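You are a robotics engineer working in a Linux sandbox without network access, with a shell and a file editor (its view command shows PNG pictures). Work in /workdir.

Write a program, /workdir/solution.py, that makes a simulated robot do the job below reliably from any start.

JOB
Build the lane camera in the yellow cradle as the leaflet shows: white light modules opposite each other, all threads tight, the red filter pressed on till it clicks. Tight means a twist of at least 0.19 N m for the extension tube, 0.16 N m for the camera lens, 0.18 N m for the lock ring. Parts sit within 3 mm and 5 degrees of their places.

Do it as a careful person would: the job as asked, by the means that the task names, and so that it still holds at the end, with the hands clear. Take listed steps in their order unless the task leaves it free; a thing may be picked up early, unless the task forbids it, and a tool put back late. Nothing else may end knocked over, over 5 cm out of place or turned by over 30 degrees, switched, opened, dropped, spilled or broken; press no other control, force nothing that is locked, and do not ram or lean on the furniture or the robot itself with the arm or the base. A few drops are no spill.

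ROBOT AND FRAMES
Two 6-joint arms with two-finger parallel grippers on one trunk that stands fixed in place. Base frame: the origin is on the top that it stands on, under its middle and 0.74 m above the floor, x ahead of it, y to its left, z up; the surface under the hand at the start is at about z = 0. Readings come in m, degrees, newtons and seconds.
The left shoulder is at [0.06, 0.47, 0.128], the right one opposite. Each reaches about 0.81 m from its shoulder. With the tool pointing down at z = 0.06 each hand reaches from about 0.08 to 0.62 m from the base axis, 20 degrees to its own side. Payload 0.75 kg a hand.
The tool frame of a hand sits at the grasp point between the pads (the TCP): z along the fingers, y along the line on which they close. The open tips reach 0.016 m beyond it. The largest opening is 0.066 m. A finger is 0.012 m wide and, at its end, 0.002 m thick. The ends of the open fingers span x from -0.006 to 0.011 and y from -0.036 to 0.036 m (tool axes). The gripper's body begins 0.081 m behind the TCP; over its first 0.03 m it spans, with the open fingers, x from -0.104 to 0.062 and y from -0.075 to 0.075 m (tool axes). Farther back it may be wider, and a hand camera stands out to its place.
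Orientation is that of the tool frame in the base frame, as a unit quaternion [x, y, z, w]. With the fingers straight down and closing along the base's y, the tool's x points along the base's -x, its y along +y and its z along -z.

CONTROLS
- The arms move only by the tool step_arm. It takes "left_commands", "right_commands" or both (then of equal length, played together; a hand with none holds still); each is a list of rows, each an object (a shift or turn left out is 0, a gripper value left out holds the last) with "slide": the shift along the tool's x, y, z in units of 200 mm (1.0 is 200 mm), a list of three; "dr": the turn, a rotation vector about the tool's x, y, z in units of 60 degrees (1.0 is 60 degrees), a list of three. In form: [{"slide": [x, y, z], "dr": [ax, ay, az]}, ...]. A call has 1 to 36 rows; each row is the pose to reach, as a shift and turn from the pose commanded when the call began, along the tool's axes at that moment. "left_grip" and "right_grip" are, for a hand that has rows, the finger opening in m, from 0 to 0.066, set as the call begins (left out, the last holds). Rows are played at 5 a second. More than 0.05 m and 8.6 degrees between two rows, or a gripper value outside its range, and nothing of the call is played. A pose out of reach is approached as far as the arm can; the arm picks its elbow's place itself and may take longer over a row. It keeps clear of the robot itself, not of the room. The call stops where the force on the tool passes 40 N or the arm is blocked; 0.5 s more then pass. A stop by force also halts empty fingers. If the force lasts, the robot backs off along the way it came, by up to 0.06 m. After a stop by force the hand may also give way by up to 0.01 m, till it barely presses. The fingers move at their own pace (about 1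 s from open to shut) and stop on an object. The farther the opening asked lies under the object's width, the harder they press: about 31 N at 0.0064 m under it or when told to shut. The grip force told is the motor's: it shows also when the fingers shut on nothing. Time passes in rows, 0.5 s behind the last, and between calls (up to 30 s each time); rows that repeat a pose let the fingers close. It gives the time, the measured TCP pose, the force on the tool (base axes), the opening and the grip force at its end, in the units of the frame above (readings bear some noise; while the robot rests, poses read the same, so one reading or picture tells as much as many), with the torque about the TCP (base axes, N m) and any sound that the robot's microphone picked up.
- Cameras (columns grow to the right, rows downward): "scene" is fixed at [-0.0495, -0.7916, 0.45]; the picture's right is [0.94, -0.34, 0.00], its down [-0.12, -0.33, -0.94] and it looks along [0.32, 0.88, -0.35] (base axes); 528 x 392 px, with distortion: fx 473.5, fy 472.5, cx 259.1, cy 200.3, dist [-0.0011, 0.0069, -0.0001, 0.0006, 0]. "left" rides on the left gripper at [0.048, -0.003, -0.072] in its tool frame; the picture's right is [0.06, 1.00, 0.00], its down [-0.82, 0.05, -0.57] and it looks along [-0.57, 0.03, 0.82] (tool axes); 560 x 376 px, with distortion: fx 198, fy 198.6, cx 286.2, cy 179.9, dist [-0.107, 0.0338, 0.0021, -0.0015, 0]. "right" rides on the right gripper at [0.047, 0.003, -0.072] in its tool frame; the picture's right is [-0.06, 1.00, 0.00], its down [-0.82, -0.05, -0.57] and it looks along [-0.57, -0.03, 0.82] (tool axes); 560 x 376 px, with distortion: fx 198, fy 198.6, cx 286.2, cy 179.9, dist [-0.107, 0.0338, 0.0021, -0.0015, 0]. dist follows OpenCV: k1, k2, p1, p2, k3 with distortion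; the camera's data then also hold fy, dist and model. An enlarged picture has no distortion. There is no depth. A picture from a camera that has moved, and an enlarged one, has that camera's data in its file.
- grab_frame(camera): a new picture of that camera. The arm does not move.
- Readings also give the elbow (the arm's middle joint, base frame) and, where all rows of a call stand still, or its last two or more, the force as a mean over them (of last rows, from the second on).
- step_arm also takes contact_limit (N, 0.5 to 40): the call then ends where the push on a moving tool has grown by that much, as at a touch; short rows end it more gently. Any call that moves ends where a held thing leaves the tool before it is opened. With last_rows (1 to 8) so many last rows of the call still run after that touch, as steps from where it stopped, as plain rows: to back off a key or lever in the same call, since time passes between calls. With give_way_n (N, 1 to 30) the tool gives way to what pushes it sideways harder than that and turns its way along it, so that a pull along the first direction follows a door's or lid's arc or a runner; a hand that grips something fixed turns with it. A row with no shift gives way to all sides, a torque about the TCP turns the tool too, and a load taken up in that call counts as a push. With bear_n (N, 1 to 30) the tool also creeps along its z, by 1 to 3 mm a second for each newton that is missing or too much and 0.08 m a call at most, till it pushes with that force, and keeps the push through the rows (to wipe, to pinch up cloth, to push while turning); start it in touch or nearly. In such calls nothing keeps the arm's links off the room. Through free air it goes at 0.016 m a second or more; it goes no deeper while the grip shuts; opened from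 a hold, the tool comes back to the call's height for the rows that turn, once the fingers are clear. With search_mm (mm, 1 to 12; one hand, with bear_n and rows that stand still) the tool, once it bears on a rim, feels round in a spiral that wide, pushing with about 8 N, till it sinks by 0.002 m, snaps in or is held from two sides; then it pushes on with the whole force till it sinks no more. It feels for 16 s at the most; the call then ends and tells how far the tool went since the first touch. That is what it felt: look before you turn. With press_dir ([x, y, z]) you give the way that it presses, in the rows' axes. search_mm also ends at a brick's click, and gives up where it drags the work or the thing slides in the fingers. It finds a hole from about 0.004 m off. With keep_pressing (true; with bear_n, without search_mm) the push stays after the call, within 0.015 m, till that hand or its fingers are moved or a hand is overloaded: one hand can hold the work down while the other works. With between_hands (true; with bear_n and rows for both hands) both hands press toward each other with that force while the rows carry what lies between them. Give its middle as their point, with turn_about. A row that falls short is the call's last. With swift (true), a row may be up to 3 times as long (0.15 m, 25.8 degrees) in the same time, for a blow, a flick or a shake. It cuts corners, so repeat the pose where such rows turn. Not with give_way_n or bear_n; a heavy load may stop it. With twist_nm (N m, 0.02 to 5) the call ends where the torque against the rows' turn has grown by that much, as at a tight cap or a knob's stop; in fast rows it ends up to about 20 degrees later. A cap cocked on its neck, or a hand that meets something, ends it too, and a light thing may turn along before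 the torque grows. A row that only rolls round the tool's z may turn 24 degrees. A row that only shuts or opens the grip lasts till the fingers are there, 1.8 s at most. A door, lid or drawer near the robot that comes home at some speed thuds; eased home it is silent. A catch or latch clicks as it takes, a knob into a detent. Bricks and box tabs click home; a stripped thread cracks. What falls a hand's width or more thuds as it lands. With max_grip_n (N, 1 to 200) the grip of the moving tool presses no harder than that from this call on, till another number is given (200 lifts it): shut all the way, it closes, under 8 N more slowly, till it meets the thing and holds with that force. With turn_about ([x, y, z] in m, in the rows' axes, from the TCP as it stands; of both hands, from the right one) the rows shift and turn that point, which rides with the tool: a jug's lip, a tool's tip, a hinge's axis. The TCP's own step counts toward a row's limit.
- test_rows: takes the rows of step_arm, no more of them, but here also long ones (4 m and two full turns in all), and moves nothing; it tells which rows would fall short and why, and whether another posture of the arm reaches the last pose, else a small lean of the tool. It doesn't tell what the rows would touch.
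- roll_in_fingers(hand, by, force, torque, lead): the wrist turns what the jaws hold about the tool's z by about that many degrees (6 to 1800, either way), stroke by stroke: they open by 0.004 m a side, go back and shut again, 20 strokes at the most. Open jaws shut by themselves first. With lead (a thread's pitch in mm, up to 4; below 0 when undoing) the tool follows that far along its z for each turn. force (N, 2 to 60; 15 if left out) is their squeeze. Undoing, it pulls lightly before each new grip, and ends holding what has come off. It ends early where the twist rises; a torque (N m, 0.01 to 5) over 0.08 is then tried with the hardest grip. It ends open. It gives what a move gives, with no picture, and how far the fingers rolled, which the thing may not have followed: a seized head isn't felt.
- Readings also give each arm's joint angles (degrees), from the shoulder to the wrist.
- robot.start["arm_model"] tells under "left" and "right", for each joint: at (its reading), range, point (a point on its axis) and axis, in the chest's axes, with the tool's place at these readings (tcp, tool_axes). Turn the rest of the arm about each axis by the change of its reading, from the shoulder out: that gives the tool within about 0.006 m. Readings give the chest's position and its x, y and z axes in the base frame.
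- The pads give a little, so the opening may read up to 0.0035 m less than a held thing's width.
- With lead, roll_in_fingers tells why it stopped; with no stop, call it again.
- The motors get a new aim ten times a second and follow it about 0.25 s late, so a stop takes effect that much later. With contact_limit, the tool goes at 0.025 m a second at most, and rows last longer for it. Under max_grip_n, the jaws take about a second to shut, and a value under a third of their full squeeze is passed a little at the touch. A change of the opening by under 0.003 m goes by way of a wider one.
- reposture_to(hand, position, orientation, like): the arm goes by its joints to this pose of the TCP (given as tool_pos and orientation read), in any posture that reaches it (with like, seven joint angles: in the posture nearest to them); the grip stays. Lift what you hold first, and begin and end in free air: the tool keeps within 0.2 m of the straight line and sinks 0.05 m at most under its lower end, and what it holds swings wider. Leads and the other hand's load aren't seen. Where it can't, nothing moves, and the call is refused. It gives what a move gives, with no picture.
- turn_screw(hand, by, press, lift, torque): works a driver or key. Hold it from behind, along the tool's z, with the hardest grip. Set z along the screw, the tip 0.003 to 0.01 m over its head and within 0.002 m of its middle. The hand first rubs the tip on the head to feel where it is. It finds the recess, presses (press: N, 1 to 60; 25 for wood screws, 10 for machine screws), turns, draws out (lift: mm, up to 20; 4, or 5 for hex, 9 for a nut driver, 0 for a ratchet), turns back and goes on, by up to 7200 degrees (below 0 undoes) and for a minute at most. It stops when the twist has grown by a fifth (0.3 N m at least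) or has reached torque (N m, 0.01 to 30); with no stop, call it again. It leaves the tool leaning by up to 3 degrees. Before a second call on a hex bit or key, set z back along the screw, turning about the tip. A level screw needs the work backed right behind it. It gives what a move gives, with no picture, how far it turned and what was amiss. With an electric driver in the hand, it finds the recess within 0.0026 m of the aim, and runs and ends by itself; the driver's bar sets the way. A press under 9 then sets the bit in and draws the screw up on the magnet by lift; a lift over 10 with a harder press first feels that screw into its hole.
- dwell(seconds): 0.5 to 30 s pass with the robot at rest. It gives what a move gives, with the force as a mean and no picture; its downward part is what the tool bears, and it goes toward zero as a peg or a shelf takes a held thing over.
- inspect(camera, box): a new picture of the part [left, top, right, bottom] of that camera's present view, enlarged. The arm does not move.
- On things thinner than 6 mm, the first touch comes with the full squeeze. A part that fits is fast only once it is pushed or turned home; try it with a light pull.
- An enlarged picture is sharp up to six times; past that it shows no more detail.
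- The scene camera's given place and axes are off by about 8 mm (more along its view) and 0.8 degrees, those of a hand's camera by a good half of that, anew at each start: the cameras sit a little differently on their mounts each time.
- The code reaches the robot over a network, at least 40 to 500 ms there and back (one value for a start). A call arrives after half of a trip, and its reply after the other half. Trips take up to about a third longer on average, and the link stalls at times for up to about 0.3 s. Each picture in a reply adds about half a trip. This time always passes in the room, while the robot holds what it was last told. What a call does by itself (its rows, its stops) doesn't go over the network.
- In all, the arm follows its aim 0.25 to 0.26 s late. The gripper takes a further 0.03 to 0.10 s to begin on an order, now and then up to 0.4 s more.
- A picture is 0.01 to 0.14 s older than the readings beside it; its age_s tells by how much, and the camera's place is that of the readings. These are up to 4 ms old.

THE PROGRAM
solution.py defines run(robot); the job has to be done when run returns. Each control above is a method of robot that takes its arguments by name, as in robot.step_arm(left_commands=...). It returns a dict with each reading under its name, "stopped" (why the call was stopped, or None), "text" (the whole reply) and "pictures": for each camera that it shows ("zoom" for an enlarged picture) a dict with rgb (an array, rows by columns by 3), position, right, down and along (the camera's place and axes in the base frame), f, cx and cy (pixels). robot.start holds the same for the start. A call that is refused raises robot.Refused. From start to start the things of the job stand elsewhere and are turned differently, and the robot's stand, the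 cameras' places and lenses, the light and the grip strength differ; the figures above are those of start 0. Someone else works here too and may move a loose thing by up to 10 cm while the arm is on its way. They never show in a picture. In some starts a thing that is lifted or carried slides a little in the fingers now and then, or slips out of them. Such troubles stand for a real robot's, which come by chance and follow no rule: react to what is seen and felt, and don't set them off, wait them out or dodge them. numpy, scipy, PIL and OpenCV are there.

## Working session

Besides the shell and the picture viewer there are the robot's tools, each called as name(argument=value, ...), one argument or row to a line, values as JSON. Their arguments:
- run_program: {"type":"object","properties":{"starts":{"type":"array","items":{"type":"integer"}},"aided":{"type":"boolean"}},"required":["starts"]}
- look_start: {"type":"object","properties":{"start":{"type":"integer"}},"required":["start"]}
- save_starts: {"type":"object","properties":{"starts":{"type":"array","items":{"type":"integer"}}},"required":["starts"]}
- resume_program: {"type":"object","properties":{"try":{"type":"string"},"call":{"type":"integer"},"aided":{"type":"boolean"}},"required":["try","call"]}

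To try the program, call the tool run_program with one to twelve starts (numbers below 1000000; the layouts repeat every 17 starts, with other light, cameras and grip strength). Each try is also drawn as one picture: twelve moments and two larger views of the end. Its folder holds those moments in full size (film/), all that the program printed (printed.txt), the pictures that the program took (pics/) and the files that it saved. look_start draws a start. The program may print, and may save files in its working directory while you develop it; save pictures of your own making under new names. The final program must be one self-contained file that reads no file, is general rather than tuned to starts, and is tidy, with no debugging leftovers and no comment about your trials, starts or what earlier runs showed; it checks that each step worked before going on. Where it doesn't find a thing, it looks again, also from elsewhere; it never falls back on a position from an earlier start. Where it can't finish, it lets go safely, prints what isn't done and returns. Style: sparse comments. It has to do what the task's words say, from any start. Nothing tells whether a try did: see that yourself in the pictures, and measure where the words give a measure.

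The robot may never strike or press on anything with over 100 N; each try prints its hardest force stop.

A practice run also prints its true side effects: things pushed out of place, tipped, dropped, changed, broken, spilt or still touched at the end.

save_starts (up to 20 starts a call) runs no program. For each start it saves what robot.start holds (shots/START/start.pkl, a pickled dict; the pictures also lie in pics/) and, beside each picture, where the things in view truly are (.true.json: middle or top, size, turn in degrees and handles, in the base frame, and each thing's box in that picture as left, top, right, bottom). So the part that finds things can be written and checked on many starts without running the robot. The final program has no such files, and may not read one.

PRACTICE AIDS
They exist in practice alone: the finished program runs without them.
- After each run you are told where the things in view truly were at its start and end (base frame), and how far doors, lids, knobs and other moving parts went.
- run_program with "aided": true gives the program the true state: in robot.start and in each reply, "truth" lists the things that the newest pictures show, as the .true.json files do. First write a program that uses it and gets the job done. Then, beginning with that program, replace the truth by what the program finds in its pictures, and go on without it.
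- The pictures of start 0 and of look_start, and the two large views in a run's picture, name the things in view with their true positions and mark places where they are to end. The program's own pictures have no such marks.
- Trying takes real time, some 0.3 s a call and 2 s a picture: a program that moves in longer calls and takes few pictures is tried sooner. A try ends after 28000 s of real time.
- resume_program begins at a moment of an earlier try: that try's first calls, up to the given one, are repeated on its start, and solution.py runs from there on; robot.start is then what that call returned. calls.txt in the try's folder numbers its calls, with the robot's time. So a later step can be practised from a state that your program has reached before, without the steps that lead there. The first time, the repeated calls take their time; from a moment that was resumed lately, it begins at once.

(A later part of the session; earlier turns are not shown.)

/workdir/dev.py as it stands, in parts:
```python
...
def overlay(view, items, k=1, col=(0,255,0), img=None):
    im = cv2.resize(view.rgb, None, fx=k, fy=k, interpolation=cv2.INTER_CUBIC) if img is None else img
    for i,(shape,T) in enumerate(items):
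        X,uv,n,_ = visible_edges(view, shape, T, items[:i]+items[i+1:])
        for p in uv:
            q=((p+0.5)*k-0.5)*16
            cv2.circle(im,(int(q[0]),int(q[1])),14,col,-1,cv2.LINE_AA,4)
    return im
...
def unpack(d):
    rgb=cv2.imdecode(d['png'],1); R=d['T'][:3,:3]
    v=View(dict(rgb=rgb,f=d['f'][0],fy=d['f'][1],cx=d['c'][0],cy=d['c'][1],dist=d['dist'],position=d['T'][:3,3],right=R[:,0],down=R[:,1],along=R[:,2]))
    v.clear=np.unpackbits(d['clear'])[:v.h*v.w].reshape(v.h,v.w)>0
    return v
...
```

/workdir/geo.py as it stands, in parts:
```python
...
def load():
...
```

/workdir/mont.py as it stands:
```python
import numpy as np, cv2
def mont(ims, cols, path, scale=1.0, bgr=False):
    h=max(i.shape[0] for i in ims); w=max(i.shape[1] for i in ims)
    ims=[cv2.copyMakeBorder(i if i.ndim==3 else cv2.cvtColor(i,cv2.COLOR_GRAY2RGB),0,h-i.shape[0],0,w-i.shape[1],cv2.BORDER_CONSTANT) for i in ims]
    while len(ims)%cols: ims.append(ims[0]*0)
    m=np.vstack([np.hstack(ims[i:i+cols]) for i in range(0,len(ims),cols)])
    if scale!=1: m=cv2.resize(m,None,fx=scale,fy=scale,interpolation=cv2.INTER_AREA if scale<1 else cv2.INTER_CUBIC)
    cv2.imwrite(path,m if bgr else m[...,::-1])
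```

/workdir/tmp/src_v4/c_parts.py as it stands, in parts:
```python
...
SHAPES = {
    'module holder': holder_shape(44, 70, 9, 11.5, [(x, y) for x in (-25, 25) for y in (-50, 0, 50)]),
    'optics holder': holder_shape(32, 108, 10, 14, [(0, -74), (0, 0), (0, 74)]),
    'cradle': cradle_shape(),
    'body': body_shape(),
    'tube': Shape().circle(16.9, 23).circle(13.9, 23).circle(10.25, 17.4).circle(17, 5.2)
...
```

```bash
cd /workdir && cat dbg.py dev.py fake.py tmp/v1.py mv.py
```

```text
import pickle, os, time
SC=np.array([1e3,1e3,1e3,57.3,57.3,57.3]); np.set_printoptions(precision=1,suppress=True,linewidth=200)
NAMES={'camera body':'body','extension tube':'tube','camera lens':'lens','ring light housing':'housing','red light module':'red','white light module':'white','window cover':'cover','lock ring':'ring','red filter':'filter','module holder':'module holder','optics holder':'optics holder'}
LOG=[]; OUT=open('log.txt','w',buffering=1)
def log(*a): print(*a,file=OUT)
def overlay(view, items):
    im=view.rgb.copy()
    for i,(shape,T) in enumerate(items):
        X,uv,n,_=visible_edges(view,shape,T,items[:i]+items[i+1:])
        for q in uv*16: cv2.circle(im,(int(q[0]),int(q[1])),10,(0,255,0),-1,cv2.LINE_AA,4)
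    return im
def pack(view): return dict(png=cv2.imencode('.png',view.rgb)[1],f=view.f,c=view.c,dist=view.dist,T=view.T.copy(),read=view.read,clear=np.packbits(view.clear),tool=view.tool,jaws=view.jaws)
class Spy:
    def __init__(s,robot): s.r=robot; s.start=robot.start; s.Refused=robot.Refused; s.truth={}; s.latest=[]; s.take(robot.start); s.pics=0; s.calls=0; s.t=0
    def take(s,r):
        if r.get('truth'): s.latest=r['truth']
        for t in r.get('truth') or []: s.truth[(t['name'],round(t['centre'][0],3),round(t['centre'][1],3))]=t
        s.t=r.get('clock') or getattr(s,'t',0)
        return r
    def __getattr__(s,k):
        def f(**kw):
            s.pics+=k in('inspect','grab_frame'); s.calls+=1; assert s.calls<1500 and s.t<globals().get('HARD',2400),'budget'; r=s.take(getattr(s.r,k)(**kw))
            if k not in('inspect','grab_frame'):
                side='left' if 'left_commands' in kw or kw.get('hand')=='left' else 'right'
                snd=[l for l in r['text'].split('\n') if 'sound' in l or 'hear' in l or 'click' in l or 'thud' in l or 'crack' in l]
                o={a:b for a,b in kw.items() if 'commands' not in a}
                if r['stopped'] or snd or set(o)-{'left_grip','right_grip','max_grip_n'} or o.get(side+'_grip')==0:
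                    log(f"    c{s.calls} t={s.t:.0f} {o} F={r[side+'_wrist_force']} Tz={r[side+'_torque'][2]} w={r[side+'_width']} g={r[side+'_gripper_force']} j6={r[side+'_joint angles'][6]}",(r['stopped'] or '')[:70],snd or '')
            return r
        return f
_identify=identify; CUR={}
def identify(view,masks,outline,S,others,floor):
    t=time.process_time(); r=_identify(view,masks,outline,S,others,floor)
    LOG.append(dict(what='id',n=CUR['n'],view=pack(view),outline=outline,S=S,others=[([k for k in SHAPES if SHAPES[k] is sh][0],T) for sh,T in others],wood=CUR['wood'],r=r,truth=CUR['spy'].latest))
    if r[1]: log(f"   id {CUR['n']} at {outline.mean(0)[:2]*1e3} {np.linalg.norm(np.ptp(outline,axis=0))*1e3:.0f}: {r[1]} {r[0]:.2f} up={r[3][2,2]:.1f}")
    return r
_settle=Arm.settle
def settle(a,*x,**k):
    c=CUR['spy'].calls; e=_settle(a,*x,**k); log(f"    settle x{CUR['spy'].calls-c} {e*SC}"); return e
Arm.settle=settle
_ff=Arm.find_fingers
def ff(a,need): _ff(a,need); log('  fingers',a.side,a.calibrated,a.errors[12:18]*SC)
Arm.find_fingers=ff
class DevBench:
    n=0; tag=''
    def __init__(s,robot):
        super().__init__(Spy(robot)); CUR['spy']=s.robot; CUR['n']=0
    def examine(s,arm,outline):
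        s.n+=1; CUR['n']=s.n; CUR['wood']=s.wood[arm]; super().examine(arm,outline)
    def true(s,i):
        T=[t for t in s.robot.latest if NAMES.get(t['name'])==i.kind]
        if not T: return ''
        t=min(T,key=lambda t:np.linalg.norm(t['centre']-i.p)); return f" TRUE {t['centre'][:2]} z{t['foot_top_z'][0]} yaw{t['yaw']:.0f} tilt{t['tilt']}"
    def learn(s,arm,view,items=()):
        before={i:i.T if i.holder is not arm else i.local for i in items}
        met=super().learn(arm,view,items)
        s.n+=1; tag=s.tag
        log('  look',s.n,arm.side[0],'; '.join(f"{i.kind} {m:.2f}"+(f" {(diff(i.T if i.holder is not arm else i.local,before[i])*SC)[:5]}" if i in items else '') for i,m in met.items() if i in items or m>.3 and (i.fitted and i.kind not in COLOURS or i.holder is arm or i.kind=='cradle')),s.true(items[0]) if items else '')
        im=overlay(view,[(i.shape,i.T) for i in met]); cv2.imwrite(f'v{s.n:03d}.jpg',im[...,::-1])
        LOG.append(dict(what='look',n=s.n,tag=tag,side=arm.side,q=arm.q,view=pack(view),tool=arm.pose(),width=arm.width,items=[(s.world.items.index(i),i.kind,i.T,i.holder is arm,m) for i,m in met.items()],sizes=dict(s.world.sizes),truth=s.robot.latest))
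        return met
    def travel(s,arm,T):
        lack=super().travel(arm,T)
        if lack: log(f'    travel lack {lack*1e3:.0f}')
    def misfit(s,item,pocket):
        m=super().misfit(item,pocket)
        if m[0]<20: log('    misfit',np.array(m))
        return m
    def explore(s):
        super().explore(); s.draw_map(); log({k:round(float(v)*100,1) for k,v in s.world.sizes.items()})
        pickle.dump(([(i.kind,i.T,i.lost) for i in s.world.items],s.clutter.height),open('world.pkl','wb'))
    def draw_map(s):
        h=s.clutter.height; im=cv2.applyColorMap((np.sqrt(h/.285)*255).astype(np.uint8),cv2.COLORMAP_JET); im[h==0]=255; im=cv2.resize(im,None,fx=3,fy=3,interpolation=cv2.INTER_NEAREST)
        for i in s.world.known():
            for p in((i.points()-Clutter.CORNER)/Clutter.CELL+.5)*3: cv2.circle(im,(int(p[1]),int(p[0])),0,(0,0,0))
        cv2.imwrite('map.png',im[::-1,::-1])
    def dump(s): pickle.dump((s.robot.start,LOG),open('data.pkl','wb'))
def _wrap(name):
    def f(s,*a,**k):
        d=[f'{x.kind}{x.p*1e3}' if isinstance(x,Item) else x.side if isinstance(x,Arm) else f'{x.arm.side} cost{x.cost:.1f} yaw{np.degrees(x.yaw):.0f} pitch{np.degrees(x.pitch):.0f}' if isinstance(x,Hold) else x if isinstance(x,(str,int)) else '' for x in a]
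        log(f't={s.robot.t:.0f} c{s.robot.calls} {name.upper()}',*d)
        try: return getattr(super(DevBench,s),name)(*a,**k)
        except Exception as e:
            if not hasattr(e,'told'): e.told=1; log('!!!!',name,repr(e))
            raise
    setattr(DevBench,name,f)
for _n in('pick','set_down','put_aside','relocate','insert','screw','press','check_seat','seek','seek_on_stack','lay_ready','fit_part','finish'): _wrap(_n)
import pickle, glob, json, sys
for f in sorted(glob.glob('/workdir/src/[a-z]_*.py')):
    exec(compile(open(f).read(), f, 'exec'))
from mont import mont
np.set_printoptions(precision=2, suppress=True, linewidth=200)
def overlay(view, items, k=1, col=(0,255,0), img=None):
    im = cv2.resize(view.rgb, None, fx=k, fy=k, interpolation=cv2.INTER_CUBIC) if img is None else img
    for i,(shape,T) in enumerate(items):
        X,uv,n,_ = visible_edges(view, shape, T, items[:i]+items[i+1:])
        for p in uv:
            q=((p+0.5)*k-0.5)*16
            cv2.circle(im,(int(q[0]),int(q[1])),14,col,-1,cv2.LINE_AA,4)
    return im
NAMES={'camera body':'body','extension tube':'tube','camera lens':'lens','ring light housing':'housing','red light module':'red','white light module':'white','window cover':'cover','lock ring':'ring','red filter':'filter'}
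def truth_items(things):
    out={}
    for t in things:
        if t['name'] in NAMES and t['tilt']<3:
            out[(NAMES[t['name']],round(t['centre'][0],2),round(t['centre'][1],2))]=frame([*t['centre'][:2],t['foot_top_z'][0]],rotz(np.radians(t['yaw'])))
    return out
SC=np.array([1e3,1e3,1e3,57.3,57.3,57.3])

def unpack(d):
    rgb=cv2.imdecode(d['png'],1); R=d['T'][:3,:3]
    v=View(dict(rgb=rgb,f=d['f'][0],fy=d['f'][1],cx=d['c'][0],cy=d['c'][1],dist=d['dist'],position=d['T'][:3,3],right=R[:,0],down=R[:,1],along=R[:,2]))
    v.clear=np.unpackbits(d['clear'])[:v.h*v.w].reshape(v.h,v.w)>0
    return v
def lview(l):
    v=unpack(l['view']); v.tool=inv(v.T)@l['tool']; v.jaws=l['width']; return v
def looks(d): return [l for l in pickle.load(open(f'runs/{d}/data.pkl','rb'))[1] if l['what']=='look']
# dry run of the job logic with a perfect fake robot; python3 fake.py runs/016_start2 ...
import sys,pickle,glob,time,numpy as np
src=''.join(open(f).read() for f in sorted(glob.glob('/workdir/src/[a-z]_*.py')))
exec(compile(src,'src_all','exec'))
open('/workdir/src_all','w').write(src)
np.set_printoptions(precision=0,suppress=True,linewidth=200)
V='-v' in sys.argv
class FakeRobot:
    class Refused(Exception): pass
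    def __init__(s,start): s.start=start; s.state=dict(start); s.calls=0; s.clock=0; s.turned=0; s.qs=[]
    def step_arm(s,**kw):
        side='left' if 'left_commands' in kw else 'right'; rows=kw[side+'_commands']; job=s.job
        arm=[a for a in job.arms if a.side==side][0]; s.calls+=1; assert 1<=len(rows)<=36 and s.calls<3000
        T0=arm.chain.forward(arm.q)[0]; q=arm.q; last=np.eye(4); stopped=None; text=''
        if side+'_grip' in kw:
            w=kw[side+'_grip']
            if w==0:
                tip=apply(T0,np.array([.003,0,.013])); near=sorted([(i.shape.distance(apply(inv(i.T),tip[None]))[0],i) for i in job.world.known() if i.kind in PARTS and not i.fitted],key=lambda a:-a[0]); near=[i for d,i in near if d<.002]
                w=2*PARTS[near[-1].kind].half*MM-.001 if near else 0
            s.state[side+'_width']=w
        for r in rows:
            D=frame(np.array(r.get('slide',[0,0,0]))*.2,expm(np.array(r['dr'])*np.pi/3)); d=diff(D,last); last=D
            if np.linalg.norm(d[:3])>.05 or np.linalg.norm(d[3:])>np.radians(8.6 if 'slide' in r else 24): print('ROW TOO LONG',d*1e3)
            q,miss=arm.chain.inverse(T0@D,q); s.clock+=.2; s.qs.append(q)
            if miss>1e-3: print('MISS',miss)
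            if 'twist_nm' in kw:
                s.turned+=d[5]
                if s.turned>THREAD: stopped='asked'; break
            if 'contact_limit' in kw and arm.held:
                T=arm.chain.forward(q)[0]@arm.held.local; k=arm.held.kind; s.turned=0
                on=T[2,3]>.004 and np.hypot(*(T[:3,3]-job.of('cradle')[0].p)[:2])<.045
                if (T[2,3]<job.seat(k)[2,3]+(PARTS[k].fast+1)*MM) if on else apply(T,arm.held.shape.points)[:,2].min()<.001: stopped='asked'; break
            if 'bear_n' in kw: text='click'
        T=arm.chain.forward(q)[0]; s.clock+=.9
        s.state.update({side+'_tool_pos':T[:3,3],side+'_orientation':Rot.from_matrix(T[:3,:3]).as_quat(),side+'_joint angles':np.degrees(np.insert(q,2,0)),'stopped':stopped,'text':text,'clock':s.clock})
        return dict(s.state)
Arm.FRICTION=Arm.FRICTION*0
class Fake(Job):
    pics=0
    def explore(s):
        items,height=pickle.load(open(s.folder+'/world.pkl','rb'))
        for i,(k,T,lost) in zip(s.world.items,items):
            if not lost: s.world.assign(i,T,spread(1,1))
        c=s.clutter=Clutter.__new__(Clutter); c.grid=np.moveaxis(np.indices(c.COUNT[:2]+(1,)),0,-1)[:,:,0]*c.CELL+c.CORNER; c.height=height
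        c.erase(Room([(i.shape,i.T) for i in s.world.known()],[trunk]).aside); s.wood={a:0 for a in s.arms}
    def look(s,arm,items=(),*a): s.pics+=1; return None,{i:1 for i in items}
    def find_at(s,arm,item,poses,sigma,base,need=0): s.pics+=1; s.world.assign(item,poses[0],sigma); return True
    def seek(s,item): raise Impossible('lost '+item.kind)
    def travel(s,arm,T):
        s.robot.qs=[]; lack=super().travel(arm,T); room=s.room(); gs=[room.gap(arm,q,laden(arm)) for q in s.robot.qs]; g=min(gs)
        if g<.006: print('   gap',round(g*1e3),'lack',round(lack*1e3),arm.side,T[:3,3]*1e3,arm.held and arm.held.kind,np.array(gs)*1e3,arm.pose(s.robot.qs[np.argmin(gs)])[:3,3]*1e3)
    def pick(s,item,h):
        if V or h.pitch or h.cost>1.5: print(' pick',item.kind,item.p*1e3,h.arm.side,round(h.cost,1),np.degrees([h.yaw,h.pitch]))
        super().pick(item,h)
    def set_down(s,arm,foot,yaw,axis=UP,sure=True):
        print('  down',arm.held.kind,foot*1e3,axis); super().set_down(arm,foot,yaw,axis)
def make(folder):
    r=FakeRobot(pickle.load(open(folder+'/data.pkl','rb'))[0] if glob.glob(folder+'/data.pkl') else pickle.load(open('runs/006_start9/data.pkl','rb'))[0]); j=r.job=Fake(r); j.folder=folder; return j
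if __name__=='__main__':
  for folder in [a for a in sys.argv[1:] if a[0]!='-']:
    print('=====',folder); t=time.time(); j=make(folder)
    try: j.build()
    except (Impossible,Retry) as e: print('FAIL',repr(e))
    j.finish(); print('cpu',round(time.time()-t),'calls',j.robot.calls,'clock',round(j.robot.clock),'pics',j.pics)
exec(open('dev.py').read())
def ids(d): return {l['n']:l for l in pickle.load(open(f'runs/{d}/data.pkl','rb'))[1] if l['what']=='id'}
l=ids('019_start47')[24]; v=unpack(l['view']); a=overlay(v,[(SHAPES['red'],l['r'][3])])
l=ids('019_start32')[16]; v=unpack(l['view']); c=overlay(v,[(SHAPES['lens'],l['r'][3])])
rd=lambda f: cv2.imread(f)[...,::-1]
m=rd('runs/019_start32/map.png')
mont([a,rd('runs/019_start47/v137.jpg'),c,rd('runs/019_start32/v013.jpg'),rd('runs/019_start32/v014.jpg'),cv2.resize(m,(560,296))],3,'tmp/a.png')
import cv2,sys
from mont import mont
d=sys.argv[1]; ims=[]
for a in sys.argv[2:]:
    im=cv2.imread(f'runs/{d}/v{int(a):03d}.jpg'); im=(255*(im/255.)**.7).astype('uint8'); cv2.putText(im,a,(5,20),0,.7,(0,255,255),2); ims.append(im)
mont(ims,2 if len(ims)<5 else 3,'tmp/a.png',1 if len(ims)<5 else .85,bgr=True)
```

```bash
cd /workdir && sed -i "s/if l\['what'\]=='id'}/if l['what']=='id' and l['r'][1]}/" tmp/v1.py && python3 tmp/v1.py; head -60 runs/019_start32/log.txt | cut -c1-220; ls runs/019_start32 | head -5; cat runs/019_start32/printed.txt
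```

```text
  fingers left True [-6.  -0.8  6.  -0.2  0.1  0.5]
  look 1 l  
   id 2 at [ 320.4 -235.5] 173: module holder 0.80 up=1.0
   id 2 at [ 320.4 -235.5] 173: white 0.38 up=1.0
   id 3 at [308.2  35.3] 159: cradle 0.85 up=1.0
   id 4 at [ 379.1 -106.4] 142: cover 0.86 up=1.0
   id 5 at [199.8 -44.8] 97: body 0.87 up=1.0
   id 6 at [447.9 171.6] 61: tube 0.26 up=-0.0
   id 7 at [ 434.7 -399.5] 63: red 0.70 up=1.0
   id 8 at [ 204.  -331.9] 54: red 0.76 up=1.0
   id 9 at [ 243.8 -131.2] 45: red 0.91 up=1.0
   id 10 at [ 123.3 -295.6] 43: white 0.83 up=1.0
   id 11 at [198.5  44.3] 35: red 0.90 up=1.0
   id 12 at [ 509.5 -221.9] 25: white 0.81 up=1.0
  look 14 l cradle 0.86 
   id 15 at [ 153.4 -151.3] 165: housing 0.74 up=1.0
   id 16 at [443.  193.4] 103: lens 0.70 up=-0.1
   id 17 at [287.6 172.7] 69: ring 0.67 up=1.0
   id 18 at [107.7 197.6] 62: tube 0.90 up=1.0
   id 19 at [369.6 198.2] 44: filter 0.83 up=1.0
  look 20 l cradle 0.83 
  look 21 l  
  look 22 l cradle 0.84 
  look 23 l cradle 0.91 
  fingers right True [ 4.   0.2 -1.4 -0.   0.1  0.1]
  look 24 r cradle 0.88 
  look 25 r cradle 0.86 
  look 26 r  
  look 27 r  
  look 28 r cradle 0.94 
  look 29 r cradle 0.86 
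{'module holder': -0.1, 'optics holder': 0.0, 'cradle': -0.1, 'body': 1.6, 'tube': 0.8, 'lens': 1.1, 'housing': 0.6, 'red': 0.9, 'white': 0.6, 'cover': -0.2, 'ring': 0.9, 'filter': 0.5}
t=96 c57 FIT_PART body
t=96 c57 PICK body[200.1 -34.4  -0.1] right cost0.0 yaw72 pitch0
  look 30 r body 0.91 [-0.6  0.1  0.1  0.1 -0.1]  TRUE [0.2, -0.033] z0.0 yaw72 tilt0
    settle x1 [-0.3 -0.6 -0.3 -0.1  0.3 -0. ]
  look 31 r body 0.90 [-0.4  0.1  0.  -0.2  0. ]  TRUE [0.2, -0.033] z0.0 yaw72 tilt0
    settle x1 [ 0.9  0.5 -0.4  0.3 -0.  -0. ]
  look 32 r body 0.88 [ 0.9 -0.3  0.1 -0.  -0. ]  TRUE [0.2, -0.033] z0.0 yaw72 tilt0
    settle x4 [-0.3 -1.7  0.5  0.1 -0.1  0.4]
    c69 t=122 {'max_grip_n': 200, 'right_grip': 0.0} F=[-0.3, -1.3, 4.0] Tz=-0.01 w=0.0435 g=33.4 j6=-0.1  
  look 33 r body 0.81 [-0.3 -0.  -0.1 -0.  -0.4]  TRUE [0.199, -0.037] z0.012 yaw72 tilt1
t=124 c71 INSERT right  
  look 34 r cradle 0.87; body 0.75 
  look 35 r body 0.83 [ 0.  -0.  -0.1  0.1  0.1]; cradle 0.89 [ 0.   0.   0.   0.  -0.1]  TRUE [0.313, 0.032] z0.059 yaw89 tilt0
    settle x1 [ 2.8 -1.3  0.3 -0.1  0.  -0.6]
  look 36 r body 0.83 [ 0.  0. -0. -0.  0.]; cradle 0.89 [-0.  0.  0.  0. -0.]  TRUE [0.308, 0.031] z0.035 yaw90 tilt1
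    settle x2 [ 0.2 -0.3  1.4  0.  -0.  -0.1]
  look 37 r body 0.83 [-0.1 -0.   0.   0.  -0.1]; cradle 0.90 [ 0.  0.  0.  0. -0.]  TRUE [0.31, 0.03] z0.028 yaw90 tilt0
    settle x0 [ 0.2 -0.2  1.6 -0.  -0.2 -0.2]
    misfit [ 0.4 21.6  0.2]
    c80 t=137 {'contact_limit': 5} F=[-1.7, -4.2, -2.9] Tz=0.02 w=0.0435 g=33.2 j6=-26.8 stopped in row 17 (right hand): the force on the tool changed by as mu 
    misfit [0.9 1.4 0.7]
  look 38 r body 0.85 [-0.2  0.  -0.  -0.  -0.2]; cradle 0.91 [-0. -0.  0.  0. -0.]  TRUE [0.31, 0.03] z0.009 yaw90 tilt0
    misfit [0.6 1.5 0.5]
t=141 c83 CHECK_SEAT right body[310.   28.7   9.1] 
  look 39 r body 0.84 [-0.  -0.2 -0.4 -0.1 -0.2]; cradle 0.89 [-0. -0. -0. -0. -0.]  TRUE [0.31, 0.03] z0.008 yaw90 tilt0
    misfit [0.7 1.1 0.4]
t=141 c84 FIT_PART tube
t=141 c84 PICK tube[111.9 196.    0.1] left cost0.1 yaw285 pitch0
calls.txt
data.pkl
film
film.png
log.txt
Giving up: there is no room to stand the camera lens up. Not fitted: camera lens, ring light housing, white light module, white light module, red light module, red light module, red light module, red light module, window cover, lock ring, red filter
cpu 55[ WARN:0@0.479] global loadsave.cpp:275 findDecoder imread_('runs/019_start32/v013.jpg'): can't open/read file: check file path/integrity
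Traceback (most recent call last):
  File "/workdir/tmp/v1.py", line 7, in <module>
    mont([a,rd('runs/019_start47/v137.jpg'),c,rd('runs/019_start32/v013.jpg'),rd('runs/019_start32/v014.jpg'),cv2.resize(m,(560,296))],3,'tmp/a.png')
                                              ~~^^^^^^^^^^^^^^^^^^^^^^^^^^^^^
  File "/workdir/tmp/v1.py", line 5, in <lambda>
    rd=lambda f: cv2.imread(f)[...,::-1]
                 ~~~~~~~~~~~~~^^^^^^^^^^
TypeError: 'NoneType' object is not subscriptable
```

View /workdir/tmp/a.png

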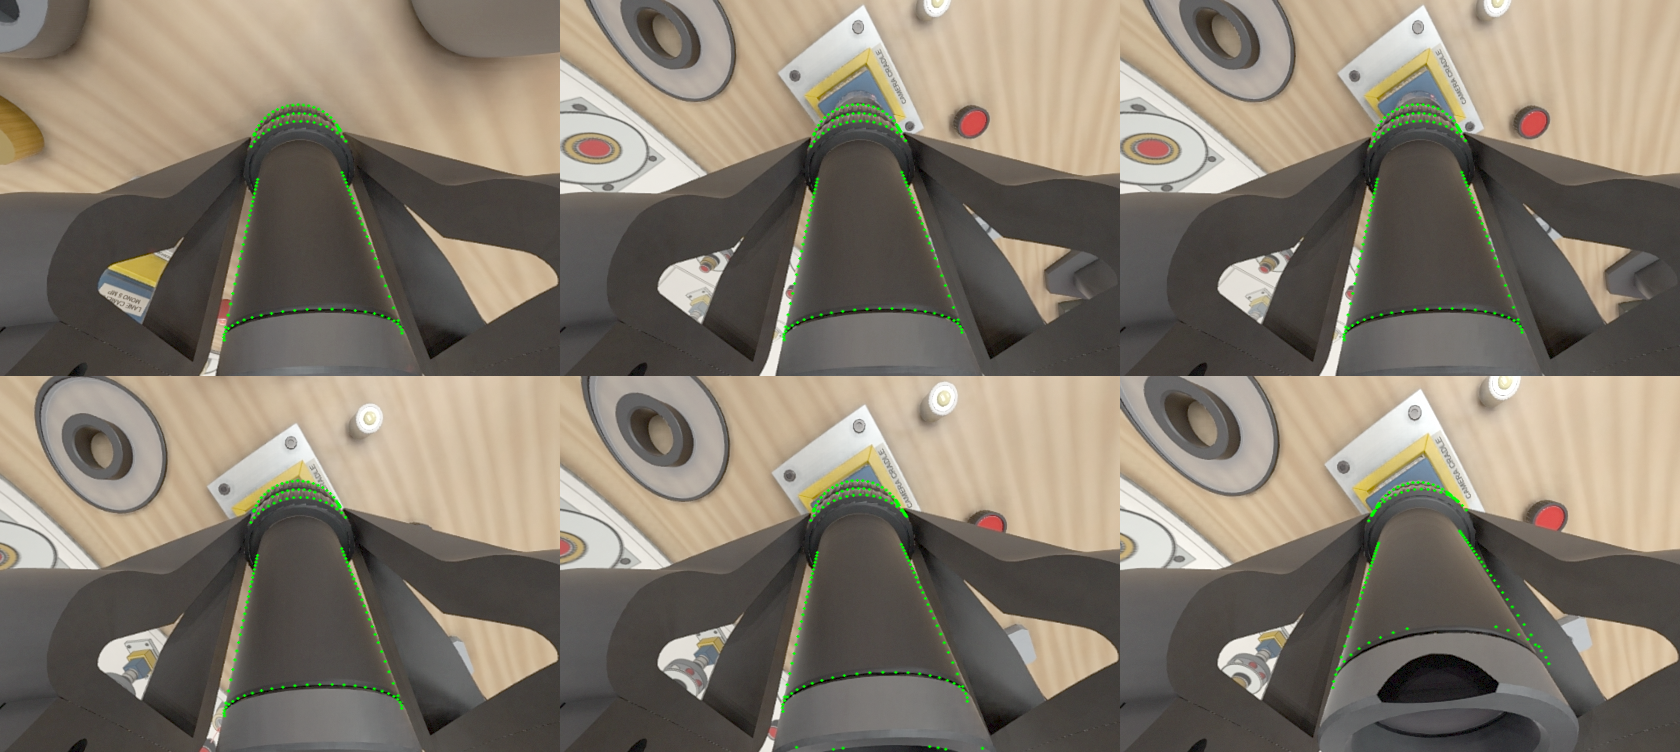

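```bash
cd /workdir && cat > tmp/v1.py <<'E'
exec(open('dev.py').read())
def ids(d): return {l['n']:l for l in pickle.load(open(f'runs/{d}/data.pkl','rb'))[1] if l['what']=='id' and l['r'][1]}
l=ids('019_start47')[24]; v=unpack(l['view']); a=overlay(v,[(SHAPES['red'],l['r'][3])])
l=ids('019_start32')[16]; v=unpack(l['view']); c=overlay(v,[(SHAPES['lens'],l['r'][3])])
rd=lambda f: cv2.imread(f)[...,::-1]
m=rd('runs/019_start32/map.png')
mont([a,rd('runs/019_start47/v137.jpg'),c,rd('runs/019_start32/v020.jpg'),rd('runs/019_start32/v021.jpg'),cv2.resize(m,(560,296))],3,'tmp/a.png')
E
python3 tmp/v1.py
```

```text
(no output)
```

View /workdir/tmp/a.png

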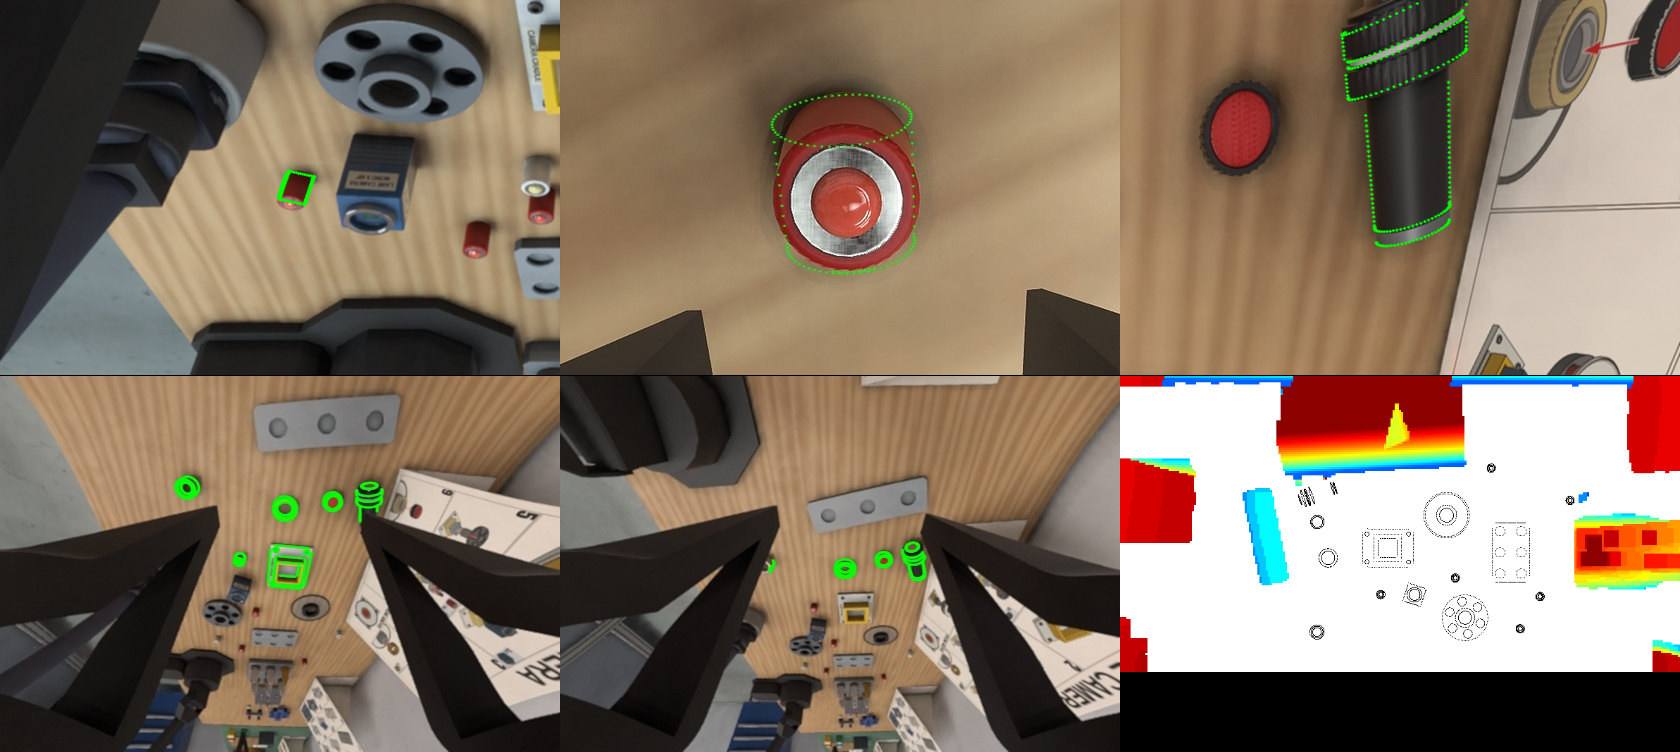

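```bash
cd /workdir && grep -n "id 2[0-9]\|!!!!" runs/019_start47/log.txt | cut -c1-200; tail -32 runs/019_start47/log.txt | cut -c1-200; echo; echo ==== 21; sed -n 118,165p runs/019_start21/log.txt | cut -c1-230
```

```text
24:   id 20 at [644.9 282.9] 31: white 0.00 up=-0.0
25:   id 21 at [643.7 361.8] 30: white 0.01 up=-0.1
26:   id 22 at [644.  392.6] 29: white 0.01 up=-0.1
28:   id 24 at [  34.6 -175.4] 63: red 0.65 up=-0.0
176:!!!! pick Retry('the ring light housing is not where it was')
355:!!!! pick Retry('the red light module needs another hold')
359:!!!! lay_ready Impossible('there is no room to stand the red light module up')
363:!!!! lay_ready Impossible('there is no room to stand the red light module up')
  look 130 r red 0.98 [-0.2  0.1  0.3 -0.1 -0.5]  TRUE [0.155, -0.249] z0.02 yaw64 tilt0
t=760 c396 INSERT right  2
  look 131 r housing 0.86; lens 0.61; red 0.86 
  look 132 r red 0.93 [ 0.3  0.  -0.5 -0.2  0.3]; housing 0.90 [ 0.  -0.1  0.  -0.  -0. ]; lens 0.67  TRUE [0.237, 0.01] z0.139 yaw139 tilt1
    settle x1 [ 0.6 -0.9  8.8  0.7 -0.6  0.2]
  look 133 r red 0.90 [ 0.1 -0.  -0.  -0.1 -0. ]; housing 0.87 [ 0.  0.  0. -0. -0.]; lens 0.66  TRUE [0.232, 0.008] z0.117 yaw139 tilt1
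    settle x2 [ 0.9 -0.2 -0.4 -0.   0.1  0.1]
  look 134 r red 0.89 [ 0.5 -0.1 -0.3  0.3  0.8]; housing 0.87 [ 0. -0.  0. -0. -0.]; lens 0.63  TRUE [0.232, 0.008] z0.12 yaw139 tilt1
    settle x2 [ 0.1  0.3  0.5 -0.   0.3  0.3]
    misfit [ 0.3 11.2  0.3]
    c407 t=784 {'contact_limit': 5} F=[-0.1, 0.1, 3.3] Tz=0.0 w=0.0184 g=26.8 j6=-62.1 stopped in row 16 (right hand): the force on the tool changed by as mu 
    misfit [ 0.8 -0.1  1.3]
  look 135 r red 0.91 [-0.5  0.   0.7  0.1 -0.2]; housing 0.93 [ 0. -0.  0. -0. -0.]; lens 0.67  TRUE [0.233, 0.008] z0.108 yaw139 tilt1
    misfit [ 0.7 -0.6  1.6]
t=788 c410 CHECK_SEAT right red[234.1   7.4 108.7] 2
  look 136 r red 0.89 [ 0.6  0.3  0.1 -0.2  0.1]; housing 0.92 [ 0.1 -0.1  0.  -0.   0. ]; lens 0.69  TRUE [0.233, 0.008] z0.108 yaw139 tilt0
    misfit [0.6 0.1 0.2]
t=788 c411 FIT_PART red
t=788 c411 RELOCATE red[  36.3 -175.9    9.8] 
t=788 c411 LAY_READY red[  36.3 -175.9    9.8] 
t=788 c411 PICK red[  36.3 -175.9    9.8] right cost0.4 yaw156 pitch0
  look 137 r red 0.50 [-0.2  0.4 -3.  -1.7 -3.5]  TRUE [0.028, -0.173] z0.0 yaw8 tilt0
!!!! pick Retry('the red light module needs another hold')
t=801 c414 FIT_PART red
t=801 c414 RELOCATE red[  36.1 -175.4    6.8] 
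t=801 c414 LAY_READY red[  36.1 -175.4    6.8] 
!!!! lay_ready Impossible('there is no room to stand the red light module up')
t=801 c414 FIT_PART red
t=801 c414 RELOCATE red[  36.1 -175.4    6.8] 
t=801 c414 LAY_READY red[  36.1 -175.4    6.8] 
!!!! lay_ready Impossible('there is no room to stand the red light module up')
t=801 c414 FINISH

==== 21
t=260 c150 CHECK_SEAT left tube[309.5  82.9  58.2]  
  look 62 l tube 0.87 [-0.1  0.2  0.  -0.2  0.1]; body 0.74 [-0. -0.  0. -0. -0.]; cradle 0.84  TRUE [0.31, 0.08] z0.058 yaw-86 tilt0
    misfit [0.7 3.2 1.3]
t=260 c151 SCREW left tube[309.3  83.1  58.3] 
    settle x2 [-0.   0.2 -0.4 -0.  -0.4  0.4]
    c154 t=266 {'max_grip_n': 15, 'left_grip': 0.0} F=[0.2, -0.7, 2.8] Tz=0.0 w=0.0328 g=15.6 j6=-4.0  
    c155 t=270 {'twist_nm': 0.08} F=[-0.2, 0.2, 2.9] Tz=0.03 w=0.0328 g=15.3 j6=-149.4  
    settle x2 [ 1.8 -1.1  0.1 -0.2 -0.   0.1]
    c160 t=280 {'max_grip_n': 15, 'left_grip': 0.0} F=[1.6, -2.2, 3.5] Tz=-0.02 w=0.0323 g=15.4 j6=150.8  
    c161 t=287 {'twist_nm': 0.08} F=[0.8, 0.3, 5.2] Tz=0.02 w=0.0325 g=15.8 j6=-149.5  
    settle x2 [ 0.8 -2.5  1.8  0.1 -0.3 -0.3]
    c166 t=297 {'max_grip_n': 15, 'left_grip': 0.0} F=[0.7, -1.0, 3.4] Tz=-0.05 w=0.0329 g=12.1 j6=149.7  
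    c167 t=306 {'twist_nm': 0.08} F=[1.5, -3.5, 2.7] Tz=0.06 w=0.0328 g=12.6 j6=-149.7  
    settle x2 [-1.4  0.8 -2.1  0.3  0.1 -0. ]
    c172 t=316 {'max_grip_n': 15, 'left_grip': 0.0} F=[-0.3, 0.4, 3.4] Tz=0.01 w=0.0332 g=13.0 j6=150.7  
    c173 t=321 {'twist_nm': 0.08} F=[2.0, -1.6, 3.3] Tz=-0.02 w=0.0334 g=13.2 j6=-149.5  
    settle x0 [ 0.6 -0.3  1.9 -0.1 -0.2 -0. ]
    c176 t=328 {'max_grip_n': 15, 'left_grip': 0.0} F=[0.8, -1.2, 3.0] Tz=0.0 w=0.0327 g=15.8 j6=150.6  
    c177 t=330 {'twist_nm': 0.08} F=[-0.7, 0.6, -1.7] Tz=-0.15 w=0.0327 g=15.8 j6=127.4 stopped in row 3 (left hand): the torque grew by the amount asked; the 
    settle x2 [ -5.7   1.7 -14.4   1.5   1.5  -0.8]
    c181 t=335 {'max_grip_n': 200, 'left_grip': 0.0} F=[1.0, -1.0, 1.2] Tz=0.04 w=0.0164 g=1.2 j6=128.6 stopped in row 1 (left hand): the force on the tool passed its limit a 
!!!! screw Retry('stopped in row 1 (left hand): the force on the tool passed its limit at 45 N (the readings are from after the stop); the commanded pose is now the measured one')
t=335 c181 FIT_PART tube
    misfit [0.7 3.2 1.3]
  look 63 l tube 0.78 [-0.4  0.6 -0.1  0.4  0.3]; cradle 0.91; body 0.72  TRUE [0.31, 0.08] z0.055 yaw-34 tilt0
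    settle x1 [-1.7  1.5 -6.7  0.6  0.5 -0. ]
  look 64 l tube 0.79 [ 0.2 -0.2 -0.1  0.2  0. ]; cradle 0.93; body 0.72  TRUE [0.31, 0.08] z0.055 yaw-34 tilt0
    settle x1 [-0.9  0.1  2.3 -0.1 -0.  -0.1]
  look 65 l tube 0.86 [-0.3  0.4 -0.2  0.2  0.1]; cradle 0.86; body 0.67  TRUE [0.31, 0.08] z0.055 yaw-34 tilt0
    settle x3 [-0.2 -0.7 -1.2  0.   0.  -0.1]
t=351 c192 CHECK_SEAT left tube[308.8  83.8  57.9]  
  look 66 l tube 0.87 [-0.   0.2 -0.3  0.3  0.2]; body 0.69 [ 0.  0. -0.  0. -0.]; cradle 0.84  TRUE [0.31, 0.08] z0.055 yaw-34 tilt0
    misfit [1.7 2.6 2.5]
t=351 c193 SCREW left tube[308.8  84.   57.6] 
    settle x2 [ 0.6 -0.6  1.9 -0.2 -0.2 -0. ]
    c196 t=357 {'max_grip_n': 15, 'left_grip': 0.0} F=[0.1, 0.8, 2.4] Tz=0.0 w=0.0327 g=12.8 j6=-4.1  
    c197 t=359 {'twist_nm': 0.08} F=[-0.2, 0.1, -0.8] Tz=-0.09 w=0.0327 g=13.1 j6=-32.6 stopped in row 4 (left hand): the torque grew by the amount asked; the 
    settle x2 [-0.2  0.1 -0.3  0.  -0.2  0.4]
    c201 t=365 {'max_grip_n': 200, 'left_grip': 0.0} F=[-0.2, 0.8, 4.9] Tz=0.01 w=0.0328 g=33.2 j6=-32.2  
    c202 t=371 {'twist_nm': 0.28500000000000003} F=[-1.4, 0.3, -1.1] Tz=0.05 w=0.0328 g=33.0 j6=-51.0 stopped in row 12 (left hand): the torque grew by the amount asked; th 
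    settle x0 [ 0.  -0.4 -0.1 -0.2 -0.1 -0. ]
    c204 t=374 {'max_grip_n': 200, 'left_grip': 0.0} F=[-1.6, 0.6, 0.5] Tz=0.03 w=0.0331 g=32.7 j6=-50.9  
    c205 t=375 {'twist_nm': 0.28500000000000003} F=[-1.0, 0.7, -0.5] Tz=0.01 w=0.0331 g=33.1 j6=-52.1 stopped in row 4 (left hand): the torque grew by the amount asked; the 
TURNED 1117
t=378 c207 CHECK_SEAT left tube[308.8  84.   57.6] 
  look 67 l tube 0.85 [ 0.  -0.2  0.1 -0.2 -0.4]; body 0.77 [ 0. -0. -0. -0. -0.]; cradle 0.91  TRUE [0.31, 0.08] z0.055 yaw-81 tilt0
    misfit [0.1 0.1 0.5]
t=378 c208 FIT_PART lens
```

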